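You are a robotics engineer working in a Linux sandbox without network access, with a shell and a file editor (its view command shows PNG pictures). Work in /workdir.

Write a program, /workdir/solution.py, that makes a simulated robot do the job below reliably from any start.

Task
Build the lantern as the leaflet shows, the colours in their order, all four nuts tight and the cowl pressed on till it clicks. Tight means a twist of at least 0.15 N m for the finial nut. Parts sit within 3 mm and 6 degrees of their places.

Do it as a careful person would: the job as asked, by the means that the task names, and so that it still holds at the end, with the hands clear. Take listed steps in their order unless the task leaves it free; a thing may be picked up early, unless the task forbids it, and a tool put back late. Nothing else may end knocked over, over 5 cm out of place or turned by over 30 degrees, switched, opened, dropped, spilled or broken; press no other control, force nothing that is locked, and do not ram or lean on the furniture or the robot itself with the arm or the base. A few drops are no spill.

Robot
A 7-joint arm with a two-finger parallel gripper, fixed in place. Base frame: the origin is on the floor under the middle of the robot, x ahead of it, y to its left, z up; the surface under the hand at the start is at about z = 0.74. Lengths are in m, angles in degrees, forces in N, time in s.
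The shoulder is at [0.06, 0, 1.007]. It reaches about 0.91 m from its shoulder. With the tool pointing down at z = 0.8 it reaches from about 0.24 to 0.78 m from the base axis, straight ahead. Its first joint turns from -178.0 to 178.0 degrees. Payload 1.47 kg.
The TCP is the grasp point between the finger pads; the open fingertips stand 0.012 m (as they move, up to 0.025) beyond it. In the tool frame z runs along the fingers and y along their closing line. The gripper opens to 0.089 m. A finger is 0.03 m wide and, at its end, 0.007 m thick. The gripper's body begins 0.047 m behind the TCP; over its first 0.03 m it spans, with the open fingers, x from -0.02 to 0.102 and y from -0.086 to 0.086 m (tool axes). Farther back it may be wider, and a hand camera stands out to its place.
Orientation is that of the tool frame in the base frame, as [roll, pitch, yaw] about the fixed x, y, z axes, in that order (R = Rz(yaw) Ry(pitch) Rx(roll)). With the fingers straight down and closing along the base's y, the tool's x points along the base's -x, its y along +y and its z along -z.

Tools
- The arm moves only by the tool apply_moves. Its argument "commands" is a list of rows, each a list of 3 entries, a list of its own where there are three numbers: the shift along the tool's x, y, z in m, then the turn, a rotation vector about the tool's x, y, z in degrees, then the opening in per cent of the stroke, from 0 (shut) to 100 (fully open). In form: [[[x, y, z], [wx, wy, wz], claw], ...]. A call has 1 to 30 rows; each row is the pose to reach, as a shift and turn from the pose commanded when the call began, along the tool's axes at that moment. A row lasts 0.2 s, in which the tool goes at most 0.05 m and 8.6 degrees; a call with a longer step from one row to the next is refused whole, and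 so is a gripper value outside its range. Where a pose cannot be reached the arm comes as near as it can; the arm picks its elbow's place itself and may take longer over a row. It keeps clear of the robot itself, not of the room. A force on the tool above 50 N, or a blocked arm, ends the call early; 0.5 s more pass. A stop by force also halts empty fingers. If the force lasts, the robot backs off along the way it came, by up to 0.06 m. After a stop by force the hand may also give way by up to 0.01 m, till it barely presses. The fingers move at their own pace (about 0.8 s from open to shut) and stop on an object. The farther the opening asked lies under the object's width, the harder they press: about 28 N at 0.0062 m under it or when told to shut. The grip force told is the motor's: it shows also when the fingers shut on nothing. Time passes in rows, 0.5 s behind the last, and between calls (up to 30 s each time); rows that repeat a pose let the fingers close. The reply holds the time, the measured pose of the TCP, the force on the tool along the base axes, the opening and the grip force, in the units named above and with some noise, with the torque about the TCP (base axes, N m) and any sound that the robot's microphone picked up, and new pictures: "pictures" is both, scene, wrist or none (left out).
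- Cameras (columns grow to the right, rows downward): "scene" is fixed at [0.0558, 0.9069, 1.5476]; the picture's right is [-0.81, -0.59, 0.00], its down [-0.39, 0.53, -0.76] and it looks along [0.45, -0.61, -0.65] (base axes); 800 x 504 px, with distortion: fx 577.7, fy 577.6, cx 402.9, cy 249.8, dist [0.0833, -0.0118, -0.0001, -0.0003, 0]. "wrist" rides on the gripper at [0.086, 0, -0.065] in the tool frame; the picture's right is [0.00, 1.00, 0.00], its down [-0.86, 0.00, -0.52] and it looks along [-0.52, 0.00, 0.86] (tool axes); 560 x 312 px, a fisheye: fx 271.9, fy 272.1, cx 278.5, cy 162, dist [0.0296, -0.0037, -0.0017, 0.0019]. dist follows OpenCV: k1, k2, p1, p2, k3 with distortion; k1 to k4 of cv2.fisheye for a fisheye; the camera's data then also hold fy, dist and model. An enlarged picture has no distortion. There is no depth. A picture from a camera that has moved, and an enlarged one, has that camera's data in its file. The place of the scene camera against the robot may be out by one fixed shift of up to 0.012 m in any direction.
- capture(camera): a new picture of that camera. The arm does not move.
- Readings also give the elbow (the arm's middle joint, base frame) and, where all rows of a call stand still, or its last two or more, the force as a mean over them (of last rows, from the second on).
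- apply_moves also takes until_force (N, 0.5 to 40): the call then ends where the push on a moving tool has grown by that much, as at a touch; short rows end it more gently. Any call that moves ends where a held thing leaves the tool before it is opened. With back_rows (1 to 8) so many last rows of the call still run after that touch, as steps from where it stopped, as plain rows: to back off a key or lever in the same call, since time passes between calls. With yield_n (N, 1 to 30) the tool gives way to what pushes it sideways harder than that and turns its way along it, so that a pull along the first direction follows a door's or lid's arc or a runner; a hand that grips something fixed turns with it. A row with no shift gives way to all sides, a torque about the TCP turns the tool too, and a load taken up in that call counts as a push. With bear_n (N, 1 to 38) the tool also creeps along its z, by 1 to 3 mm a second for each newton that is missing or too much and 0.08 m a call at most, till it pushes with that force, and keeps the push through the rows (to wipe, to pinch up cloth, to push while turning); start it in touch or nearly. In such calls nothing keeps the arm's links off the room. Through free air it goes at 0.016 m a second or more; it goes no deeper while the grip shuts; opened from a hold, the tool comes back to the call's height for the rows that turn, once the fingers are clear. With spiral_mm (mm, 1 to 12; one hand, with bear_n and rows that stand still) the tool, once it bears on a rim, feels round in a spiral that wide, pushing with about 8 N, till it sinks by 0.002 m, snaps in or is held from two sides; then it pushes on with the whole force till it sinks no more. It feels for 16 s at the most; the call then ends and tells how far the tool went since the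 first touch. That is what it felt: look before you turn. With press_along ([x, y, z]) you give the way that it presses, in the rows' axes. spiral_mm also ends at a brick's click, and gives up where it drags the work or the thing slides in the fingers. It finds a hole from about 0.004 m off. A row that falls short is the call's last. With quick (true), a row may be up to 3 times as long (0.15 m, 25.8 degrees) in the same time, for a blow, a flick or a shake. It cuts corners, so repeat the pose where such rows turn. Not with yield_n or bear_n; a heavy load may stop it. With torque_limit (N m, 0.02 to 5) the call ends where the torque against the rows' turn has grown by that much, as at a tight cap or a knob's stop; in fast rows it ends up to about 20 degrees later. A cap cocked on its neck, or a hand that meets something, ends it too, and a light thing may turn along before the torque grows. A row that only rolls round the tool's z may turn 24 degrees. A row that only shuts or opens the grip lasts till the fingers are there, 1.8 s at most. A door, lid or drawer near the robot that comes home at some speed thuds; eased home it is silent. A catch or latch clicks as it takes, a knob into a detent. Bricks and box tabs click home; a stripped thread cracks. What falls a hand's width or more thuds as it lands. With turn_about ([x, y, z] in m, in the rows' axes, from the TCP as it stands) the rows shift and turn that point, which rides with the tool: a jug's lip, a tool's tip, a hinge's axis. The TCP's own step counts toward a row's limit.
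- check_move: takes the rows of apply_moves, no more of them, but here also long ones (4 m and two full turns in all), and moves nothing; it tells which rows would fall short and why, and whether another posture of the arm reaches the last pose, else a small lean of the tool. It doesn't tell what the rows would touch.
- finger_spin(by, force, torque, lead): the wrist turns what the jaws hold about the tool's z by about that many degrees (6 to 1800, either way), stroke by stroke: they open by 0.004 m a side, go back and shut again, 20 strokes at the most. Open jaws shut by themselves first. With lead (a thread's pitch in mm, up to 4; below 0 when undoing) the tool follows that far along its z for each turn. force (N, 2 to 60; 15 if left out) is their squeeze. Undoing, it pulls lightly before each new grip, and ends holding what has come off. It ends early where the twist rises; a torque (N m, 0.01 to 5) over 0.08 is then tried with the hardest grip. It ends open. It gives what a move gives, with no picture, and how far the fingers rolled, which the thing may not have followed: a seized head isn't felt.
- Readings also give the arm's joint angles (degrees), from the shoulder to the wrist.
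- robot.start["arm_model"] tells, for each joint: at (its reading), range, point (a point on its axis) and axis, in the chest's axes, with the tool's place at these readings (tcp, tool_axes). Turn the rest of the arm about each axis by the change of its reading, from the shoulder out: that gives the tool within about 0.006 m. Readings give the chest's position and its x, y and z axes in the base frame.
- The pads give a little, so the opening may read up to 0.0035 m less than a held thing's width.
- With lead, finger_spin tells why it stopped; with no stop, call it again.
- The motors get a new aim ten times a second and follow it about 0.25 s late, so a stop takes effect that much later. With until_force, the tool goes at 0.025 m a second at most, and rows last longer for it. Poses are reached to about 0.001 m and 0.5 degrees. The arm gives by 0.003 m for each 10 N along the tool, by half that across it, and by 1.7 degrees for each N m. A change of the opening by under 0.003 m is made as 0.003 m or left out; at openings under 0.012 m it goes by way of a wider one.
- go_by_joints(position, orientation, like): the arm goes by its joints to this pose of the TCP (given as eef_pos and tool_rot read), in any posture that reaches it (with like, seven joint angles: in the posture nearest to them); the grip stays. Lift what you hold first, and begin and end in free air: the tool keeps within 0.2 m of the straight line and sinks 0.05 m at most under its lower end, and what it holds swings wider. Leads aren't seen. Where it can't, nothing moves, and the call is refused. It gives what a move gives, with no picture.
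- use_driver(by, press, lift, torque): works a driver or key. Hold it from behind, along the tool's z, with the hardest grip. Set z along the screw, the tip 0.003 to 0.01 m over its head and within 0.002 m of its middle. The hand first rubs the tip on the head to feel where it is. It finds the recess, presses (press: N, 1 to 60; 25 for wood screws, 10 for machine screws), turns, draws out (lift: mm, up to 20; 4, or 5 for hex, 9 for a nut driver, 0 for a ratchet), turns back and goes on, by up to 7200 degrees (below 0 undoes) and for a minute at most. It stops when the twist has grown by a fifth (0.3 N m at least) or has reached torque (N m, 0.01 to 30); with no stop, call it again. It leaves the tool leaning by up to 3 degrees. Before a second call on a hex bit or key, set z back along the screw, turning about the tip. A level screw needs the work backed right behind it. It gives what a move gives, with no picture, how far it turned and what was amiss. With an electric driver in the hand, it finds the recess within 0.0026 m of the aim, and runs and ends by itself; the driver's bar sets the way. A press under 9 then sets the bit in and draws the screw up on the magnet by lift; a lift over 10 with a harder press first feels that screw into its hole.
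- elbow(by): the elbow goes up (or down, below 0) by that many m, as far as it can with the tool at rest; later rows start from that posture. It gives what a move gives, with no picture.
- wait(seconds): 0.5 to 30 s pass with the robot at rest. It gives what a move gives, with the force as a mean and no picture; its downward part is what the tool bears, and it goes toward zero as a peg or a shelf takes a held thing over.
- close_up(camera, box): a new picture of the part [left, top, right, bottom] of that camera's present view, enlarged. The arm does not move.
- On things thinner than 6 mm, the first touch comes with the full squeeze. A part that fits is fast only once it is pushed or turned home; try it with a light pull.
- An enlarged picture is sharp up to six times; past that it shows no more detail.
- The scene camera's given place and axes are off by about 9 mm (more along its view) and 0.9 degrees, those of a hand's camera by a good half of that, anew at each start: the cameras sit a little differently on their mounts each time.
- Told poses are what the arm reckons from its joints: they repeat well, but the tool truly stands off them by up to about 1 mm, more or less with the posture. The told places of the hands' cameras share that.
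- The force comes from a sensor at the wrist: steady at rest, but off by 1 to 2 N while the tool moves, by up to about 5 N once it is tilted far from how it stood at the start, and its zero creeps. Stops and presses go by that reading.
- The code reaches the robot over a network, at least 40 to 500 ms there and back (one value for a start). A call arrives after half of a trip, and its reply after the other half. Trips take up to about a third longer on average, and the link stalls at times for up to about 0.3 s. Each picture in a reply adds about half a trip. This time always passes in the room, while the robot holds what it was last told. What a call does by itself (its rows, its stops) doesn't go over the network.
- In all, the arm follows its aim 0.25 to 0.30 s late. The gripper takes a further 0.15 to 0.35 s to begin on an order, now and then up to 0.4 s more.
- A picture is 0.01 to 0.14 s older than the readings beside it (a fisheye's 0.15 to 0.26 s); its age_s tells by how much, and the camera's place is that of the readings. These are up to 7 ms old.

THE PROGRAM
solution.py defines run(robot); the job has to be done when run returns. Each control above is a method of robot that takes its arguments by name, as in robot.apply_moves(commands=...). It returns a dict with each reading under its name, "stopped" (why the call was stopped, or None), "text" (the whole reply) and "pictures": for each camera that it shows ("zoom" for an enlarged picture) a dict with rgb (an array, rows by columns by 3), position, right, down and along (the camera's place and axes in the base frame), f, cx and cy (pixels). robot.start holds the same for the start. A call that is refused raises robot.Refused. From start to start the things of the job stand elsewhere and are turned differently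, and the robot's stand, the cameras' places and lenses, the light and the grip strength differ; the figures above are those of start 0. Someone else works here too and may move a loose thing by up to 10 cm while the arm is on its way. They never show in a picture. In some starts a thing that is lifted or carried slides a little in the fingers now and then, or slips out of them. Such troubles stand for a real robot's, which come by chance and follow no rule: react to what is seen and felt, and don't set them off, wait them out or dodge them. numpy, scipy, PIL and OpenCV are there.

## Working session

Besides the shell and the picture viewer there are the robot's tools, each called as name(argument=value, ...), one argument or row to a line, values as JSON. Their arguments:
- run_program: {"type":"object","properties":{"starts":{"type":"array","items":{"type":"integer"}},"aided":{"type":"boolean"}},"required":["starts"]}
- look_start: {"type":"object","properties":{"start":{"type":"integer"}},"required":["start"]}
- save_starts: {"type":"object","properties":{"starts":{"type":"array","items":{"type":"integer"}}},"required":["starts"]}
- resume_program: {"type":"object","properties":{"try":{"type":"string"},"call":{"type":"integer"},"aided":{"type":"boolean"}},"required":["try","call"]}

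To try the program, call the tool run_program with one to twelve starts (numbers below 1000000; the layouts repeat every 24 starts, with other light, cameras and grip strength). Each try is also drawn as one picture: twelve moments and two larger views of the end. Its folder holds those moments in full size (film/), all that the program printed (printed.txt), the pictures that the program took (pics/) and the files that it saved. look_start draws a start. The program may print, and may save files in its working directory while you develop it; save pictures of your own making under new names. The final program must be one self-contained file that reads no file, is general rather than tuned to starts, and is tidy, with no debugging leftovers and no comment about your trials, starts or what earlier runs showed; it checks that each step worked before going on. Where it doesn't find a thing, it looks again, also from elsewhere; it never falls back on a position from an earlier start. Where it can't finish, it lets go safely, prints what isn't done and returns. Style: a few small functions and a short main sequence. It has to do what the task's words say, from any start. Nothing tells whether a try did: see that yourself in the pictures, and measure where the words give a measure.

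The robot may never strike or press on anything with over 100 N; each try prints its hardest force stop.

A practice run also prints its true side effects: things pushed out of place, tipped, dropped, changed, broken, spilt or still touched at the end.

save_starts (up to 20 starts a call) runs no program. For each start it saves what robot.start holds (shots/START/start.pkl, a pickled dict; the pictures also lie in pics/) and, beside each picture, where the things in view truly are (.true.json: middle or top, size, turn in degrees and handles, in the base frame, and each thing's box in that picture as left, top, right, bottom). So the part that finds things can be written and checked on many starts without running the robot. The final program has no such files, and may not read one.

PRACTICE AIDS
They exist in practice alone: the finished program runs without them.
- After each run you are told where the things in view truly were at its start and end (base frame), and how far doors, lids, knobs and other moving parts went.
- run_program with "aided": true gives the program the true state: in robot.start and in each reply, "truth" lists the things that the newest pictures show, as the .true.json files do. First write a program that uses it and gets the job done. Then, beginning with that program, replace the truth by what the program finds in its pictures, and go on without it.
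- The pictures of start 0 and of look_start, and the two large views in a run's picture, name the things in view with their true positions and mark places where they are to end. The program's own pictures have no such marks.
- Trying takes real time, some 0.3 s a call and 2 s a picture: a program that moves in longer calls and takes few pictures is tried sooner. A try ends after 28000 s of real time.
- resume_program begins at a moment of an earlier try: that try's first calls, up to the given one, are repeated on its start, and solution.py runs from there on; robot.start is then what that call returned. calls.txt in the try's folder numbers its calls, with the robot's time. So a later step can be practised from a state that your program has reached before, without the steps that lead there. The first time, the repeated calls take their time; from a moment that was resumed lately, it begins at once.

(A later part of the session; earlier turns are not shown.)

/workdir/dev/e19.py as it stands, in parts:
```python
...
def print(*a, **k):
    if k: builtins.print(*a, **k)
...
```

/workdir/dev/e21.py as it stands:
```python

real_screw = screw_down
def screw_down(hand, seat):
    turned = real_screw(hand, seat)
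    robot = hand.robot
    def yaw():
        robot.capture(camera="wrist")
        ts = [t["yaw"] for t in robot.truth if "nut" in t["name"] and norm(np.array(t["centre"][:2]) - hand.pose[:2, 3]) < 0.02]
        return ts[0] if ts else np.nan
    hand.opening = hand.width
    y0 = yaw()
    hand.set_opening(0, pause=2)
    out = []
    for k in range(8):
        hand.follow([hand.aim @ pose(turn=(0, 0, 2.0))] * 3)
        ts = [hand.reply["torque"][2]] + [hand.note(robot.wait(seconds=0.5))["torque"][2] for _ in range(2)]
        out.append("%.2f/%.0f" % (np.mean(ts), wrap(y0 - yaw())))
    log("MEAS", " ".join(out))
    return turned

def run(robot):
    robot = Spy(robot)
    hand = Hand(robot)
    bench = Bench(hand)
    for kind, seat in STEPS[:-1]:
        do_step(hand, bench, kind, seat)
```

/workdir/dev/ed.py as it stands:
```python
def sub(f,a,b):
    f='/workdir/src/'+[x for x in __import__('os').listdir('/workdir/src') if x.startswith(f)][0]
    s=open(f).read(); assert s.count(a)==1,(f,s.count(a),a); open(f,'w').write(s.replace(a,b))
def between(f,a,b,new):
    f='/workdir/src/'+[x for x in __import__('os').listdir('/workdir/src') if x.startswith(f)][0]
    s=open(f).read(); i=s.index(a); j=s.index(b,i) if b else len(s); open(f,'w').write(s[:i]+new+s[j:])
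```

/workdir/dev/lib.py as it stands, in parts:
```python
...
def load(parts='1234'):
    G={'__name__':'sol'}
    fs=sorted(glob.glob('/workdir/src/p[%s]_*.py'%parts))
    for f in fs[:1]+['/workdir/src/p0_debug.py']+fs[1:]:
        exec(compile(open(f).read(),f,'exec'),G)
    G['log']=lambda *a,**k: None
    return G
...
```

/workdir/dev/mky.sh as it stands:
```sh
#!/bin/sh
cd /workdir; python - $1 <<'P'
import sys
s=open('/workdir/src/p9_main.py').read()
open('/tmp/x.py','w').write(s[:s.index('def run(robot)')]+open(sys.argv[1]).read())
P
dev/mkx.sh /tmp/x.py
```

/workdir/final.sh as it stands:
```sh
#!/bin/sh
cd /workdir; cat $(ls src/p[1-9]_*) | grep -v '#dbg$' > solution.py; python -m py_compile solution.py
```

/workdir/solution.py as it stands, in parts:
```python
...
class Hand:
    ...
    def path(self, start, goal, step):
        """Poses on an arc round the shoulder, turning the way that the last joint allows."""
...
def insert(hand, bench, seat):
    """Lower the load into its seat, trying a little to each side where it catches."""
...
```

```bash
cd /workdir; for d in runs/050_*; do echo $d; grep -E "MEAS|spin" $d/log1.txt | awk '/spin/{s=s" "$2} /MEAS/{print s" ->",$0; s=""}'; done
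```

```text
runs/050_start74
 360.0 900.0 720.0 86.0 1.0 -> MEAS 0.14/0 0.19/0 0.23/1 0.14/1 0.18/2 0.14/2 0.14/2 0.13/2
 360.0 900.0 720.0 87.0 1.0 -> MEAS 0.10/1 0.07/1 0.12/1 0.14/2 0.11/2 0.14/2 0.08/2 0.01/2
 360.0 900.0 720.0 92.0 6.0 -> MEAS 0.16/1 0.22/1 0.15/1 0.18/2 0.10/2 0.11/2 0.11/2 0.12/2
 360.0 900.0 720.0 86.0 1.0 -> MEAS 0.13/0 0.19/1 0.13/1 0.10/2 0.16/2 0.08/2 0.12/2 0.08/2
runs/050_start75
 360.0 900.0 720.0 113.0 1.0 -> MEAS 0.07/0 0.20/0 0.10/1 0.10/1 0.10/1 0.06/1 0.13/1 0.05/1
 360.0 900.0 720.0 77.0 1.0 -> MEAS 0.17/0 0.19/0 0.19/1 0.02/1 0.07/1 0.10/1 0.07/1 0.07/1
 360.0 900.0 720.0 83.0 1.0 -> MEAS 0.12/0 0.21/0 0.16/1 0.18/1 0.18/1 0.15/1 0.01/1 0.06/1
 360.0 900.0 720.0 109.0 1.0 -> MEAS 0.16/1 0.11/1 0.09/1 0.14/2 0.13/2 0.08/2 0.10/2 0.01/2
runs/050_start76
 360.0 900.0 720.0 111.0 1.0 -> MEAS 0.17/0 0.13/1 0.10/1 0.10/1 0.15/2 0.20/2 0.09/2 0.16/2
 360.0 900.0 720.0 91.0 1.0 -> MEAS 0.19/1 0.23/1 0.21/1 0.18/1 0.07/2 0.06/2 0.10/2 0.10/2
 360.0 900.0 720.0 77.0 1.0 -> MEAS 0.15/1 0.25/1 0.16/1 0.06/2 0.13/2 0.12/2 0.09/2 0.12/2
 360.0 900.0 720.0 111.0 1.0 -> MEAS 0.09/0 0.17/0 0.20/1 0.09/1 0.14/1 0.17/1 0.09/1 0.03/1
runs/050_start79
 360.0 900.0 720.0 85.0 1.0 -> MEAS 0.20/0 0.16/1 0.13/1 0.15/1 0.06/1 0.10/1 0.05/1 0.07/1
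 360.0 900.0 720.0 83.0 1.0 -> MEAS 0.16/1 0.21/1 0.12/1 0.15/2 0.15/2 0.13/2 0.12/2 0.08/2
 360.0 900.0 720.0 101.0 1.0 -> MEAS 0.20/1 0.20/1 0.10/1 0.12/2 0.15/2 0.10/2 0.05/2 0.14/2
 360.0 900.0 720.0 111.0 1.0 -> MEAS 0.13/1 0.11/1 0.17/1 0.19/2 0.20/2 0.09/2 0.05/2 0.07/2
runs/050_start80
 360.0 900.0 720.0 85.0 1.0 -> MEAS 0.21/0 0.14/1 0.11/1 0.15/1 0.09/2 0.08/2 0.12/2 0.07/2
 360.0 900.0 720.0 84.0 21.0 -> MEAS 0.15/1 0.09/1 0.12/1 0.12/2 0.06/2 0.09/2 0.09/2 0.08/2
 360.0 900.0 720.0 107.0 1.0 -> MEAS 0.12/0 0.15/1 0.12/1 0.17/2 0.10/2 0.08/2 0.09/2 0.06/2
 360.0 900.0 720.0 101.0 1.0 -> MEAS 0.09/0 0.19/1 0.17/1 -0.01/1 0.14/1 0.03/1 0.05/1 0.03/1
runs/050_start81
 360.0 900.0 720.0 84.0 7.0 -> MEAS 0.13/1 0.21/1 0.15/1 0.17/2 0.13/2 0.11/2 0.11/2 0.10/2
 360.0 900.0 720.0 86.0 1.0 -> MEAS 0.13/1 0.16/1 0.25/1 0.08/2 0.13/2 0.11/2 0.11/2 0.17/2
 360.0 900.0 720.0 102.0 1.0 -> MEAS 0.20/0 0.17/1 0.14/1 0.09/1 0.21/1 0.04/1 0.06/1 -0.05/1
 360.0 900.0 720.0 86.0 1.0 -> MEAS 0.15/1 0.11/1 0.25/1 0.21/2 0.05/2 0.05/2 0.04/2 0.10/2
```

```bash
cd /workdir && grep -l " yaw " runs/0[0-2]*/log*.txt runs/0[0-2]*/printed.txt 2>/dev/null | head; cat dev/e11.py | sed -n 14,40p
```

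```text
runs/011_start6/log1.txt
runs/011_start6/log2.txt
runs/019_start0/log1.txt
runs/019_start0/log2.txt
runs/020_start0/log1.txt
runs/020_start0/log2.txt
def run(robot):
    try:
        robot, hand, bench = restore(robot)
        def rd(tag):
            r=hand.note(robot.wait(seconds=0.5)); robot.capture(camera="wrist")
            t=max([t for t in robot.truth if "nut" in t["name"]],key=lambda t:t["centre"][2])
            log(tag, r["tool_rot"][2], r["torque"], r["wrist_force"], r["width"], r.get("sound") or "", "yaw", t["yaw"], t["foot_top_z"])
        rd("open")
        for by,f,t in [(60,15,0.2),(60,15,0.25),(60,15,0.3),(60,60,0.3),(120,60,0.4),(120,60,0.6),(120,60,1.0),(360,60,2.0)]:
            r=hand.call("finger_spin",by=by,force=f,torque=t,lead=1.0)
            log(by,f,t,"t",r["t"],r["text"].split("chest axes")[1].split("\n",1)[1].replace("\n"," | ")); rd("")
    except Exception:
        log(traceback.format_exc())
    dump()
```

```bash
cd /workdir && for r in 019_start0 020_start0; do echo $r; cut -c1-200 runs/$r/log1.txt | head -40; done; grep -n " yaw " runs/011_start6/log1.txt | cut -c1-160 | head -30
```

```text
019_start0
open 63.0 [0.03, -0.03, -0.01] [-0.3, -0.1, 0.1] 0.0375  yaw 80.0 [0.865, 0.884]
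shut 63.0 [0.08, -0.07, 0.02] [-0.6, -0.2, 0.2] 0.0244  yaw 80.0 [0.865, 0.884]
-5 67.9 [0.09, -0.05, -0.21] [0.9, 0.3, -0.1] 0.0244  yaw 80.0 [0.865, 0.884]
-10 73.0 [0.01, -0.18, -0.07] [-1.6, -0.7, 0.9] 0.0244  yaw 85.0 [0.865, 0.884]
-20 83.1 [0.03, -0.14, -0.06] [-0.7, 0.0, 0.2] 0.0244  yaw 95.0 [0.865, 0.884]
-30 92.9 [-0.04, 0.04, -0.03] [0.5, 0.4, 0.0] 0.0244  yaw 105.0 [0.865, 0.884]
-45 107.9 [0.05, -0.1, -0.02] [0.0, 0.2, -0.1] 0.0244  yaw 120.0 [0.865, 0.884]
-60 122.9 [0.09, -0.05, -0.03] [-0.5, -0.6, 0.2] 0.0244  yaw 135.0 [0.865, 0.884]
-75 138.0 [-0.05, -0.04, 0.0] [-0.7, -0.2, 0.2] 0.0244  yaw 151.0 [0.865, 0.884]
-60 123.1 [-0.05, 0.04, 0.01] [0.3, 0.1, 0.0] 0.0244  yaw 136.0 [0.865, 0.884]
-45 108.0 [-0.01, -0.04, -0.04] [-1.6, -0.4, 0.8] 0.0244  yaw 121.0 [0.865, 0.884]
-30 92.9 [0.04, -0.06, 0.01] [0.6, 0.5, -0.1] 0.0244  yaw 106.0 [0.865, 0.884]
-20 83.1 [-0.06, 0.01, 0.03] [-0.7, -0.1, 0.5] 0.0244  yaw 97.0 [0.865, 0.884]
-10 73.2 [0.05, -0.1, 0.04] [0.9, 0.9, -0.2] 0.0241  yaw 89.0 [0.865, 0.884]
-5 68.3 [-0.04, -0.16, 0.14] [-0.8, -0.5, 0.3] 0.0244  yaw 85.0 [0.865, 0.884]
0 63.5 [0.12, 0.02, 0.09] [0.3, 0.3, 0.1] 0.0244  yaw 82.0 [0.865, 0.884]
5 58.5 [0.01, -0.12, 0.2] [-0.4, -0.1, 0.1] 0.0249  yaw 80.0 [0.865, 0.884]
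10 53.2 [0.05, -0.01, 0.15] [0.0, 0.1, -0.2] 0.0249  yaw 80.0 [0.865, 0.884]
15 48.2 [0.06, -0.11, 0.03] [0.1, -0.3, 0.1] 0.0249  yaw 80.0 [0.865, 0.884]
20 43.1 [0.04, 0.01, -0.02] [-0.2, -0.3, 0.3] 0.0249  yaw 80.0 [0.865, 0.884]
30 33.2 [0.06, 0.0, 0.11] [0.2, 0.1, 0.0] 0.0244  yaw 79.0 [0.865, 0.884]
40 23.2 [-0.01, -0.01, 0.06] [-0.2, -0.2, 0.0] 0.0249  yaw 79.0 [0.865, 0.884]
50 13.1 [-0.05, -0.09, 0.01] [-0.4, 0.0, 0.2] 0.0249  yaw 79.0 [0.865, 0.884]
020_start0
open 63.0 [0.03, -0.03, -0.01] [-0.3, -0.1, 0.1] 0.0375  yaw 80.0 [0.865, 0.884]
60 15 0.2 t 641.6 fingers rolled: 1.0 | strokes: 2 | stopped: the twist at the wrist rose to the torque asked for
 62.4 [-0.01, -0.01, -0.01] [-0.1, 0.1, 0.0] 0.0375  yaw 79.0 [0.865, 0.884]
60 15 0.25 t 655.2 fingers rolled: 1.0 | strokes: 2 | stopped: the twist at the wrist rose to the torque asked for
 61.6 [-0.01, -0.05, -0.01] [-0.4, 0.1, 0.1] 0.0375  yaw 79.0 [0.865, 0.884]
60 15 0.3 t 673.0 fingers rolled: 60.0 | strokes: 3
 1.6 [0.03, -0.02, 0.0] [-0.2, -0.2, 0.2] 0.0375  yaw 79.0 [0.865, 0.884]
60 60 0.3 t 688.1 fingers rolled: 1.0 | strokes: 2 | stopped: the twist at the wrist rose to the torque asked for
 -0.6 [0.04, -0.04, 0.0] [-0.3, -0.2, 0.0] 0.0367  yaw 78.0 [0.865, 0.884]
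120 60 0.4 t 699.5 fingers rolled: 120.0 | strokes: 2
 -120.4 [0.01, -0.03, 0.0] [-0.3, 0.0, 0.0] 0.0375  yaw 78.0 [0.865, 0.884]
120 60 0.6 t 726.2 fingers rolled: 120.0 | strokes: 2
 -119.7 [0.01, -0.09, 0.0] [-0.6, -0.1, 0.0] 0.0375  yaw 77.0 [0.865, 0.884]
120 60 1.0 t 753.2 fingers rolled: 120.0 | strokes: 2
 -119.6 [-0.02, -0.08, 0.0] [-0.6, 0.1, -0.4] 0.0375  yaw 77.0 [0.865, 0.884]
360 60 2.0 t 786.4 fingers rolled: 360.0 | strokes: 3
 -119.4 [-0.02, -0.06, -0.01] [-0.4, 0.1, -0.5] 0.0367  yaw 53.0 [0.865, 0.884]
3:  inspect #16 socket [ 424.  -143.4  740.2] yaw -0.0 sup 0.55 t 63
5:  near #17 socket [ 424.1 -143.3  740.5] yaw -0.0 sup 0.60 t 67
7:  hold #18 socket [ 424.1 -143.5  740.1] yaw 0.0 sup 0.49 t 74
9:  hold #19 socket [ 424.1 -143.5  747.2] yaw -0.0 sup 0.48 t 76
12:  hold #20 socket [499.4  98.7 760.4] yaw 15.0 sup 0.46 t 83
16:  inspect #21 candle [337.1  86.5 740. ] yaw 0.0 sup 0.86 t 97
18:  near #22 candle [337.3  86.9 740.5] yaw 0.0 sup 0.81 t 100
20:  hold #23 candle [337.5  86.1 740. ] yaw -0.0 sup 0.54 t 107
22:  hold #24 candle [337.3  86.3 749.4] yaw 0.0 sup 0.54 t 109
25:  hold #25 candle [506.6 100.8 779.4] yaw 0.0 sup 0.18 t 115
29:  inspect #26 post [578.  -99.2 764.8] yaw -8.3 sup 0.64 t 125
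31:  near #27 post [578.2 -99.4 764.1] yaw -9.0 sup 0.66 t 129
33:  hold #28 post [577.5 -99.4 764.5] yaw -9.0 sup 0.75 t 135
35:  hold #29 post [577.1 -99.5 808.9] yaw -9.0 sup 0.76 t 138
38:  hold #30 post [547.  146.1 882.3] yaw -0.2 sup 0.57 t 143
42:  inspect #31 post [586.7 -40.  764.8] yaw -8.5 sup 0.71 t 164
44:  near #32 post [586.8 -40.2 763.8] yaw -8.9 sup 0.66 t 168
46:  hold #33 post [586.  -40.3 764.2] yaw -8.9 sup 0.67 t 175
48:  hold #34 post [586.1 -40.7 809.2] yaw -8.9 sup 0.58 t 178
51:  hold #35 post [546.2  50.8 882.7] yaw -0.3 sup 0.60 t 181
55:  inspect #36 post [ 569.2 -158.4  764.8] yaw -7.9 sup 0.72 t 203
57:  near #37 post [ 569.4 -158.7  764.3] yaw -9.1 sup 0.57 t 207
59:  hold #38 post [ 569.  -158.7  764.3] yaw -9.1 sup 0.64 t 214
61:  hold #39 post [ 568.2 -158.9  809.3] yaw -9.1 sup 0.68 t 216
64:  hold #40 post [450.5 146.2 879.6] yaw -0.1 sup 0.77 t 221
68:  inspect #41 post [ 560.8 -217.8  764.9] yaw -9.5 sup 0.63 t 238
70:  near #42 post [ 561.  -218.   764.2] yaw -8.9 sup 0.54 t 242
72:  hold #43 post [ 560.5 -218.1  764.2] yaw -8.9 sup 0.71 t 250
74:  hold #44 post [ 560.  -218.2  809.2] yaw -9.0 sup 0.71 t 252
77:  hold #45 post [450.6  50.7 882.9] yaw -0.2 sup 0.64 t 257
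```

```bash
cd /workdir && grep -il crack runs/*/log2.txt | head; python - <<'E'
import sys; sys.path.insert(0,'/workdir/dev')
from ed import sub
sub('p8','by=40, force=60, torque=0.24','by=30, force=60, torque=0.3')
E
dev/mky.sh dev/e21.py && grep -n "force=60" solution.py
```

```text
1221:    reply = hand.call("finger_spin", by=30, force=60, torque=0.3)
```

run_program(
  starts=[74,81,82,83],
  aided=true,
)

```text
start 74: the program ran to its end; ended at 1546 s after 428 calls; force stops 0; side effects: none; picture: runs/051_start74/film.png
truly, at the start (base frame, m): candle socket middle [0.391, 0.267, 0.75], turned -25.0 degrees; votive candle middle [0.39, 0.134, 0.767], turned -166.0 degrees; corner post middle [0.605, 0.066, 0.818], turned -85.0 degrees; blue pane middle [0.517, 0.409, 0.802], turned -77.0 degrees; corner post middle [0.61, 0.006, 0.818], turned -85.0 degrees; yellow pane middle [0.42, 0.387, 0.802], turned -77.0 degrees; corner post middle [0.616, -0.054, 0.818], turned -85.0 degrees; red pane middle [0.566, 0.421, 0.802], turned -77.0 degrees; corner post middle [0.621, -0.113, 0.818], turned -85.0 degrees; green pane middle [0.468, 0.398, 0.802], turned -77.0 degrees; lantern roof middle [0.699, 0.567, 0.766], turned -89.0 degrees; finial nut middle [0.724, 0.179, 0.749], turned 128.0 degrees; finial nut middle [0.446, 0.058, 0.749], turned 126.0 degrees; finial nut middle [0.621, -0.188, 0.749], turned -45.0 degrees; finial nut middle [0.492, -0.165, 0.749], turned -68.0 degrees; chimney cowl middle [0.479, -0.081, 0.753], turned -18.0 degrees
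truly, at the end (base frame, m): votive candle middle [0.549, 0.2, 0.785], turned 179.0 degrees; blue pane middle [0.502, 0.2, 0.809], turned -90.0 degrees; corner post middle [0.598, 0.248, 0.807], turned 0.0 degrees; corner post middle [0.502, 0.248, 0.807], turned 1.0 degrees; corner post middle [0.502, 0.152, 0.807], turned -91.0 degrees; green pane middle [0.549, 0.248, 0.809], turned 180.0 degrees; lantern roof middle [0.549, 0.2, 0.885], turned 180.0 degrees; finial nut middle [0.502, 0.152, 0.875], turned 104.0 degrees; finial nut middle [0.598, 0.248, 0.875], turned 118.0 degrees; finial nut middle [0.502, 0.248, 0.875], turned -9.0 degrees; finial nut middle [0.598, 0.152, 0.875], turned -76.0 degrees; chimney cowl middle [0.479, -0.081, 0.753], turned -18.0 degrees; lantern base middle [0.55, 0.2, 0.807], turned -90.0 degrees; post block middle [0.612, -0.024, 0.77], turned -85.0 degrees; slotted block middle [0.493, 0.403, 0.756], turned -77.0 degrees
Setback with the socket: the socket has been moved

start 81: the program ran to its end; ended at 1502 s after 426 calls; force stops 0; side effects: none; picture: runs/051_start81/film.png
truly, at the start (base frame, m): candle socket middle [0.36, 0.168, 0.75], turned -149.0 degrees; votive candle middle [0.73, -0.071, 0.767], turned -78.0 degrees; corner post middle [0.614, 0.001, 0.818], turned -91.0 degrees; blue pane middle [0.568, 0.3, 0.802], turned -91.0 degrees; corner post middle [0.613, -0.059, 0.818], turned -91.0 degrees; yellow pane middle [0.468, 0.302, 0.802], turned -91.0 degrees; corner post middle [0.612, -0.119, 0.818], turned -91.0 degrees; red pane middle [0.618, 0.299, 0.802], turned -91.0 degrees; corner post middle [0.611, -0.179, 0.818], turned -91.0 degrees; green pane middle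 [0.518, 0.301, 0.802], turned -91.0 degrees; lantern roof middle [0.625, 0.466, 0.766], turned -96.0 degrees; finial nut middle [0.453, -0.186, 0.749], turned -47.0 degrees; finial nut middle [0.427, 0.101, 0.749], turned 104.0 degrees; finial nut middle [0.731, -0.143, 0.749], turned 62.0 degrees; finial nut middle [0.683, 0.12, 0.749], turned -171.0 degrees; chimney cowl middle [0.424, -0.033, 0.753], turned -27.0 degrees
truly, at the end (base frame, m): votive candle middle [0.55, 0.149, 0.785], turned -63.0 degrees; blue pane middle [0.502, 0.15, 0.809], turned -90.0 degrees; corner post middle [0.598, 0.102, 0.807], turned 0.0 degrees; yellow pane middle [0.55, 0.102, 0.809], turned 180.0 degrees; corner post middle [0.502, 0.198, 0.807], turned 1.0 degrees; corner post middle [0.502, 0.102, 0.807], turned -90.0 degrees; lantern roof middle [0.549, 0.15, 0.885], turned -91.0 degrees; finial nut middle [0.598, 0.102, 0.875], turned -40.0 degrees; finial nut middle [0.598, 0.198, 0.875], turned -54.0 degrees; finial nut middle [0.502, 0.102, 0.875], turned 67.0 degrees; finial nut middle [0.502, 0.198, 0.875], turned 166.0 degrees; chimney cowl middle [0.424, -0.033, 0.753], turned -27.0 degrees; lantern base middle [0.55, 0.15, 0.807], turned -90.0 degrees; slotted block middle [0.542, 0.3, 0.756], turned -91.0 degrees; post block middle [0.612, -0.089, 0.77], turned -91.0 degrees; leaflet middle [0.849, 0.345, 0.873], turned -80.0 degrees

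start 82: the program ran to its end; ended at 1514 s after 453 calls; force stops 0; side effects: none; picture: runs/051_start82/film.png
truly, at the start (base frame, m): candle socket middle [0.424, 0.09, 0.75], turned 139.0 degrees; votive candle middle [0.549, -0.142, 0.767], turned -44.0 degrees; corner post middle [0.648, 0.031, 0.818], turned -89.0 degrees; blue pane middle [0.554, 0.435, 0.802], turned -82.0 degrees; corner post middle [0.648, -0.029, 0.818], turned -89.0 degrees; yellow pane middle [0.454, 0.421, 0.802], turned -82.0 degrees; corner post middle [0.649, -0.089, 0.818], turned -89.0 degrees; red pane middle [0.603, 0.441, 0.802], turned -82.0 degrees; corner post middle [0.65, -0.149, 0.818], turned -89.0 degrees; green pane middle [0.504, 0.428, 0.802], turned -82.0 degrees; lantern roof middle [0.467, 0.645, 0.766], turned -32.0 degrees; finial nut middle [0.571, 0.141, 0.749], turned -108.0 degrees; finial nut middle [0.756, 0.011, 0.749], turned 127.0 degrees; finial nut middle [0.403, 0.219, 0.749], turned -80.0 degrees; finial nut middle [0.769, 0.229, 0.749], turned -37.0 degrees; chimney cowl middle [0.501, -0.068, 0.753], turned -106.0 degrees
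truly, at the end (base frame, m): corner post middle [0.598, 0.202, 0.807], turned -90.0 degrees; blue pane middle [0.502, 0.25, 0.809], turned -90.0 degrees; corner post middle [0.598, 0.298, 0.807], turned 0.0 degrees; yellow pane middle [0.55, 0.202, 0.809], turned 180.0 degrees; corner post middle [0.502, 0.298, 0.807], turned 0.0 degrees; corner post middle [0.502, 0.202, 0.807], turned -91.0 degrees; green pane middle [0.551, 0.298, 0.809], turned 180.0 degrees; lantern roof middle [0.55, 0.25, 0.885], turned -90.0 degrees; finial nut middle [0.598, 0.202, 0.875], turned -24.0 degrees; finial nut middle [0.502, 0.298, 0.875], turned 110.0 degrees; finial nut middle [0.598, 0.298, 0.875], turned 151.0 degrees; finial nut middle [0.502, 0.202, 0.875], turned -39.0 degrees; chimney cowl middle [0.501, -0.068, 0.753], turned -106.0 degrees; lantern base middle [0.55, 0.25, 0.807], turned -90.0 degrees; slotted block middle [0.529, 0.431, 0.756], turned -82.0 degrees; post block middle [0.648, -0.059, 0.77], turned -89.0 degrees
Setback with the post: the arm was stopped: stopped in row 5: the held thing left the tool; the commanded pose is now the measured one

start 83: the program ran to its end; ended at 1504 s after 443 calls; force stops 0; side effects: none; picture: runs/051_start83/film.png
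truly, at the start (base frame, m): candle socket middle [0.447, 0.051, 0.75], turned 7.0 degrees; votive candle middle [0.44, 0.113, 0.767], turned 11.0 degrees; corner post middle [0.701, 0.067, 0.818], turned -102.0 degrees; blue pane middle [0.578, 0.401, 0.802], turned -88.0 degrees; corner post middle [0.688, 0.008, 0.818], turned -102.0 degrees; yellow pane middle [0.478, 0.398, 0.802], turned -88.0 degrees; corner post middle [0.676, -0.051, 0.818], turned -102.0 degrees; red pane middle [0.628, 0.403, 0.802], turned -88.0 degrees; corner post middle [0.664, -0.11, 0.818], turned -102.0 degrees; green pane middle [0.528, 0.4, 0.802], turned -88.0 degrees; lantern roof middle [0.583, 0.588, 0.766], turned 52.0 degrees; finial nut middle [0.403, -0.023, 0.749], turned -101.0 degrees; finial nut middle [0.419, -0.192, 0.749], turned -124.0 degrees; finial nut middle [0.57, 0.092, 0.749], turned -67.0 degrees; finial nut middle [0.661, 0.175, 0.749], turned -134.0 degrees; chimney cowl middle [0.637, -0.209, 0.753], turned -13.0 degrees
truly, at the end (base frame, m): votive candle middle [0.549, 0.25, 0.785], turned 12.0 degrees; corner post middle [0.502, 0.202, 0.807], turned -91.0 degrees; blue pane middle [0.503, 0.249, 0.809], turned -90.0 degrees; corner post middle [0.502, 0.298, 0.807], turned -178.0 degrees; corner post middle [0.598, 0.298, 0.807], turned -179.0 degrees; green pane middle [0.55, 0.298, 0.809], turned 180.0 degrees; lantern roof middle [0.55, 0.25, 0.885], turned 0.0 degrees; finial nut middle [0.598, 0.298, 0.875], turned -92.0 degrees; finial nut middle [0.598, 0.202, 0.875], turned -102.0 degrees; finial nut middle [0.502, 0.298, 0.875], turned -89.0 degrees; finial nut middle [0.502, 0.202, 0.875], turned -112.0 degrees; chimney cowl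 middle [0.637, -0.209, 0.753], turned -13.0 degrees; lantern base middle [0.55, 0.25, 0.807], turned -90.0 degrees; slotted block middle [0.553, 0.401, 0.756], turned -88.0 degrees; post block middle [0.682, -0.021, 0.77], turned -102.0 degrees; leaflet middle [0.838, 0.42, 0.873], turned -83.0 degrees
Setback with the roof: the roof has been moved
```

```bash
cd /workdir; grep -il crack runs/051*/log2.txt; for d in runs/051_*; do echo $d; grep -E "MEAS|spin" $d/log1.txt | awk '/spin/{s=s" "$2} /MEAS/{print s" ->",$0; s=""}'; done
```

```text
runs/051_start74
 360.0 900.0 720.0 85.0 1.0 -> MEAS 0.20/0 0.15/1 0.20/1 0.12/1 0.15/2 0.12/2 0.11/2 0.15/2
 360.0 900.0 720.0 87.0 1.0 -> MEAS 0.07/0 0.15/0 0.09/1 0.10/1 0.09/1 0.12/1 0.13/1 0.06/1
 360.0 900.0 720.0 92.0 30.0 -> MEAS 0.15/1 0.16/1 0.19/2 0.19/2 0.14/2 0.07/2 0.09/3 0.14/3
 360.0 900.0 720.0 87.0 1.0 -> MEAS 0.21/0 0.12/0 0.16/1 0.14/1 0.12/1 0.05/1 0.08/1 0.03/1
runs/051_start81
 360.0 900.0 720.0 84.0 30.0 -> MEAS 0.14/0 0.13/0 0.20/1 0.16/1 0.18/2 0.15/2 0.13/2 0.12/2
 360.0 900.0 720.0 93.0 30.0 -> MEAS 0.16/1 0.20/1 0.17/1 0.19/2 0.15/2 0.15/2 0.09/2 0.08/2
 360.0 900.0 720.0 102.0 1.0 -> MEAS 0.21/0 0.13/0 0.18/1 0.07/1 0.09/1 0.12/1 0.06/1 0.06/1
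 360.0 900.0 720.0 86.0 1.0 -> MEAS 0.07/1 0.20/1 0.15/1 0.13/1 0.11/2 0.02/2 0.05/2 0.00/2
runs/051_start82
 360.0 900.0 720.0 86.0 30.0 -> MEAS 0.16/0 0.17/1 0.19/1 0.11/1 0.10/2 0.16/2 0.04/2 0.10/4
 360.0 900.0 720.0 86.0 1.0 -> MEAS 0.20/0 0.09/1 0.16/1 0.11/1 0.06/1 0.13/1 0.10/1 0.06/1
 360.0 900.0 720.0 83.0 30.0 -> MEAS 0.16/1 0.17/1 0.15/1 0.16/2 0.17/2 0.15/2 0.11/2 0.07/2
 360.0 900.0 720.0 85.0 30.0 -> MEAS 0.09/0 0.15/0 0.14/1 0.14/1 0.15/1 0.08/1 0.05/1 0.05/1
runs/051_start83
 360.0 900.0 720.0 86.0 30.0 -> MEAS 0.16/0 0.16/0 0.23/1 0.11/1 0.09/1 0.08/1 0.08/1 0.07/1
 360.0 900.0 720.0 84.0 30.0 -> MEAS 0.09/0 0.17/1 0.14/1 0.10/1 0.08/2 0.12/2 0.04/2 0.13/2
 360.0 900.0 720.0 102.0 30.0 -> MEAS 0.16/1 0.19/1 0.17/1 0.09/1 0.16/2 0.07/2 0.08/2 0.05/2
 360.0 900.0 720.0 102.0 1.0 -> MEAS 0.11/1 0.13/1 0.07/1 0.08/1 0.10/1 0.05/1 0.03/1 0.02/1
```

```bash
cd /workdir && ls shots | sort -n | tr '\n' ' '; ls shots/0 shots/0/pics; python - <<'E'
import json
d=json.load(open('/workdir/shots/0/pics/000_scene.true.json'))
print(type(d), d.keys() if isinstance(d,dict) else '')
th=d['things'] if isinstance(d,dict) else d
for t in th: 
    if t['name'] in('leaflet','green pane','lantern base'): print(t)
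E
cat dev/lay24.txt | head -5 | cut -c1-300
```

```text
0 1 2 3 4 5 6 7 8 9 10 11 12 13 14 15 16 17 18 19 20 21 22 23 24 25 26 27 28 29 30 31 32 33 34 35 36 37 38 39 shots/0:
pics
start.pkl

shots/0/pics:
000_scene.json
000_scene.png
000_scene.true.json
000_wrist.json
000_wrist.png
000_wrist.true.json
<class 'dict'> dict_keys(['time_s', 'things'])
{'name': 'green pane', 'centre': [0.549, 0.323, 0.802], 'size': [0.083, 0.004, 0.1], 'yaw': -81.0, 'tilt': 0, 'foot_top_z': [0.752, 0.852], 'box': [358, 263, 384, 325]}
0.55 0.15 0.76 0.5 -12
0.5 0.3 0.72 0.45 4
0.55 0.2 0.81 0.46 4
0.5 0.15 0.73 0.31 4
0.6 0.1 0.83 0.26 8
```

```bash
cd /workdir && python - <<'E'
import cv2, json, numpy as np, glob
tiles=[]
for s in range(24):
    im=cv2.imread(f'shots/{s}/pics/000_scene.png')
    th=json.load(open(f'shots/{s}/pics/000_scene.true.json'))['things']
    L=[t for t in th if t['name']=='leaflet']
    print(s, L[0]['box'] if L else None, end='; ')
E
ls v | head -50; ls runs/046_start77/film | head -20
```

```text
0 None; 1 None; 2 None; 3 None; 4 None; 5 None; 6 None; 7 None; 8 None; 9 None; 10 None; 11 None; 12 None; 13 None; 14 None; 15 None; 16 None; 17 None; 18 None; 19 None; 20 None; 21 None; 22 None; 23 None; a.png
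m1.png
m2.png
m3.png
00_0s.png
01_38s.png
02_79s.png
03_129s.png
04_192s.png
05_269s.png
06_385s.png
07_540s.png
08_811s.png
09_1025s.png
10_1283s.png
11_1481s.png
```

```bash
cd /workdir && python - <<'E'
import cv2, json, numpy as np, glob
tiles=[]
for s in range(24):
    im=cv2.imread(f'shots/{s}/pics/000_scene.png')
    tiles.append(cv2.resize(im[60:380,60:460],(320,256),interpolation=cv2.INTER_AREA))
m=np.vstack([np.hstack(tiles[i*6:i*6+6]) for i in range(4)])
cv2.imwrite('v/leaflets.png',m)
E
```

```text
(no output)
```

View /workdir/v/leaflets.png

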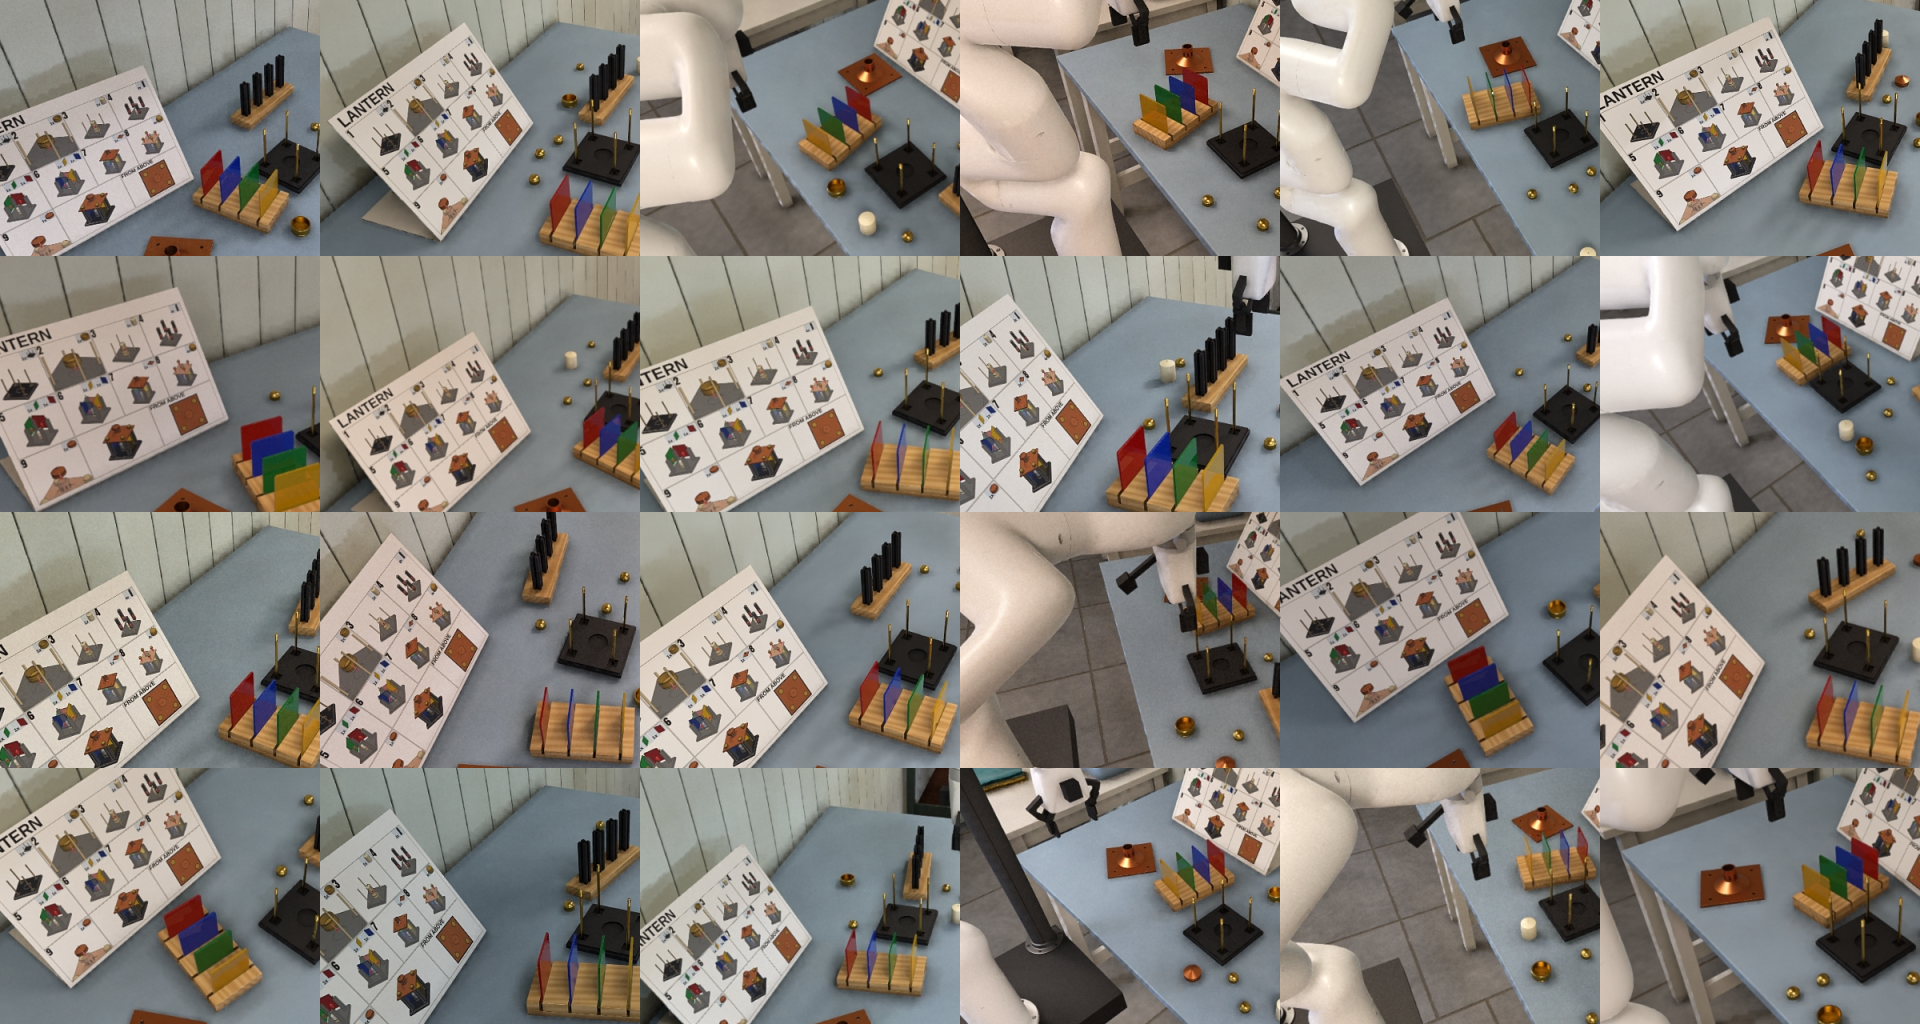

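```bash
cd /workdir && cp -r src /tmp/src_051 && ./final.sh && wc -l solution.py && awk 'length>120{print FILENAME":"NR": "length}' solution.py; (python -m pyflakes solution.py || python -m flake8 solution.py || python -m pycodestyle solution.py) 2>&1 | head; grep -n "log(\|note(hand\|keep(\|dump\|Spy\|open(" solution.py; python - <<'E'
import ast
t=ast.parse(open('/workdir/solution.py').read())
# unused local variables and unused top-level names
names=[n.id for n in ast.walk(t) if isinstance(n,ast.Name) and isinstance(n.ctx,ast.Load)]+[n.attr for n in ast.walk(t) if isinstance(n,ast.Attribute) and isinstance(n.ctx,ast.Load)]
for n in ast.walk(t):
    if isinstance(n,ast.FunctionDef):
        if n.name not in names and not n.name.startswith('__'): print('unused def',n.name)
        st={x.id for x in ast.walk(n) if isinstance(x,ast.Name) and isinstance(x.ctx,ast.Store)}|{a.arg for a in n.args.args}
        ld={x.id for x in ast.walk(n) if isinstance(x,ast.Name) and isinstance(x.ctx,ast.Load)}
        if st-ld-{'_','self'}: print(n.name,'unused',st-ld-{'_','self'})
        L=n.end_lineno-n.lineno+1
        if L>22: print(n.name,L,'lines')
for n in t.body:
    if isinstance(n,ast.Assign):
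        for x in ast.walk(n.targets[0]):
            if isinstance(x,ast.Name) and x.id not in names: print('unused const',x.id)
for n in ast.walk(t):
    if isinstance(n,ast.Attribute) and isinstance(n.ctx,ast.Store) and n.attr not in names: print('unused attr',n.attr)
E
```

```text
1245 solution.py
solution.py:560: 128
solution.py:576: 131
solution.py:580: 132
solution.py:612: 130
solution.py:940: 123
python3.13: No module named pyflakes
python3.13: No module named flake8
python3.13: No module named pycodestyle
607:    return np.log(cv2.GaussianBlur(view.rgb + np.float32(8), (0, 0), 0.7))
edge_points 23 lines
fit_edges 23 lines
inspect 23 lines
take 25 lines
insert unused {'price'}
```

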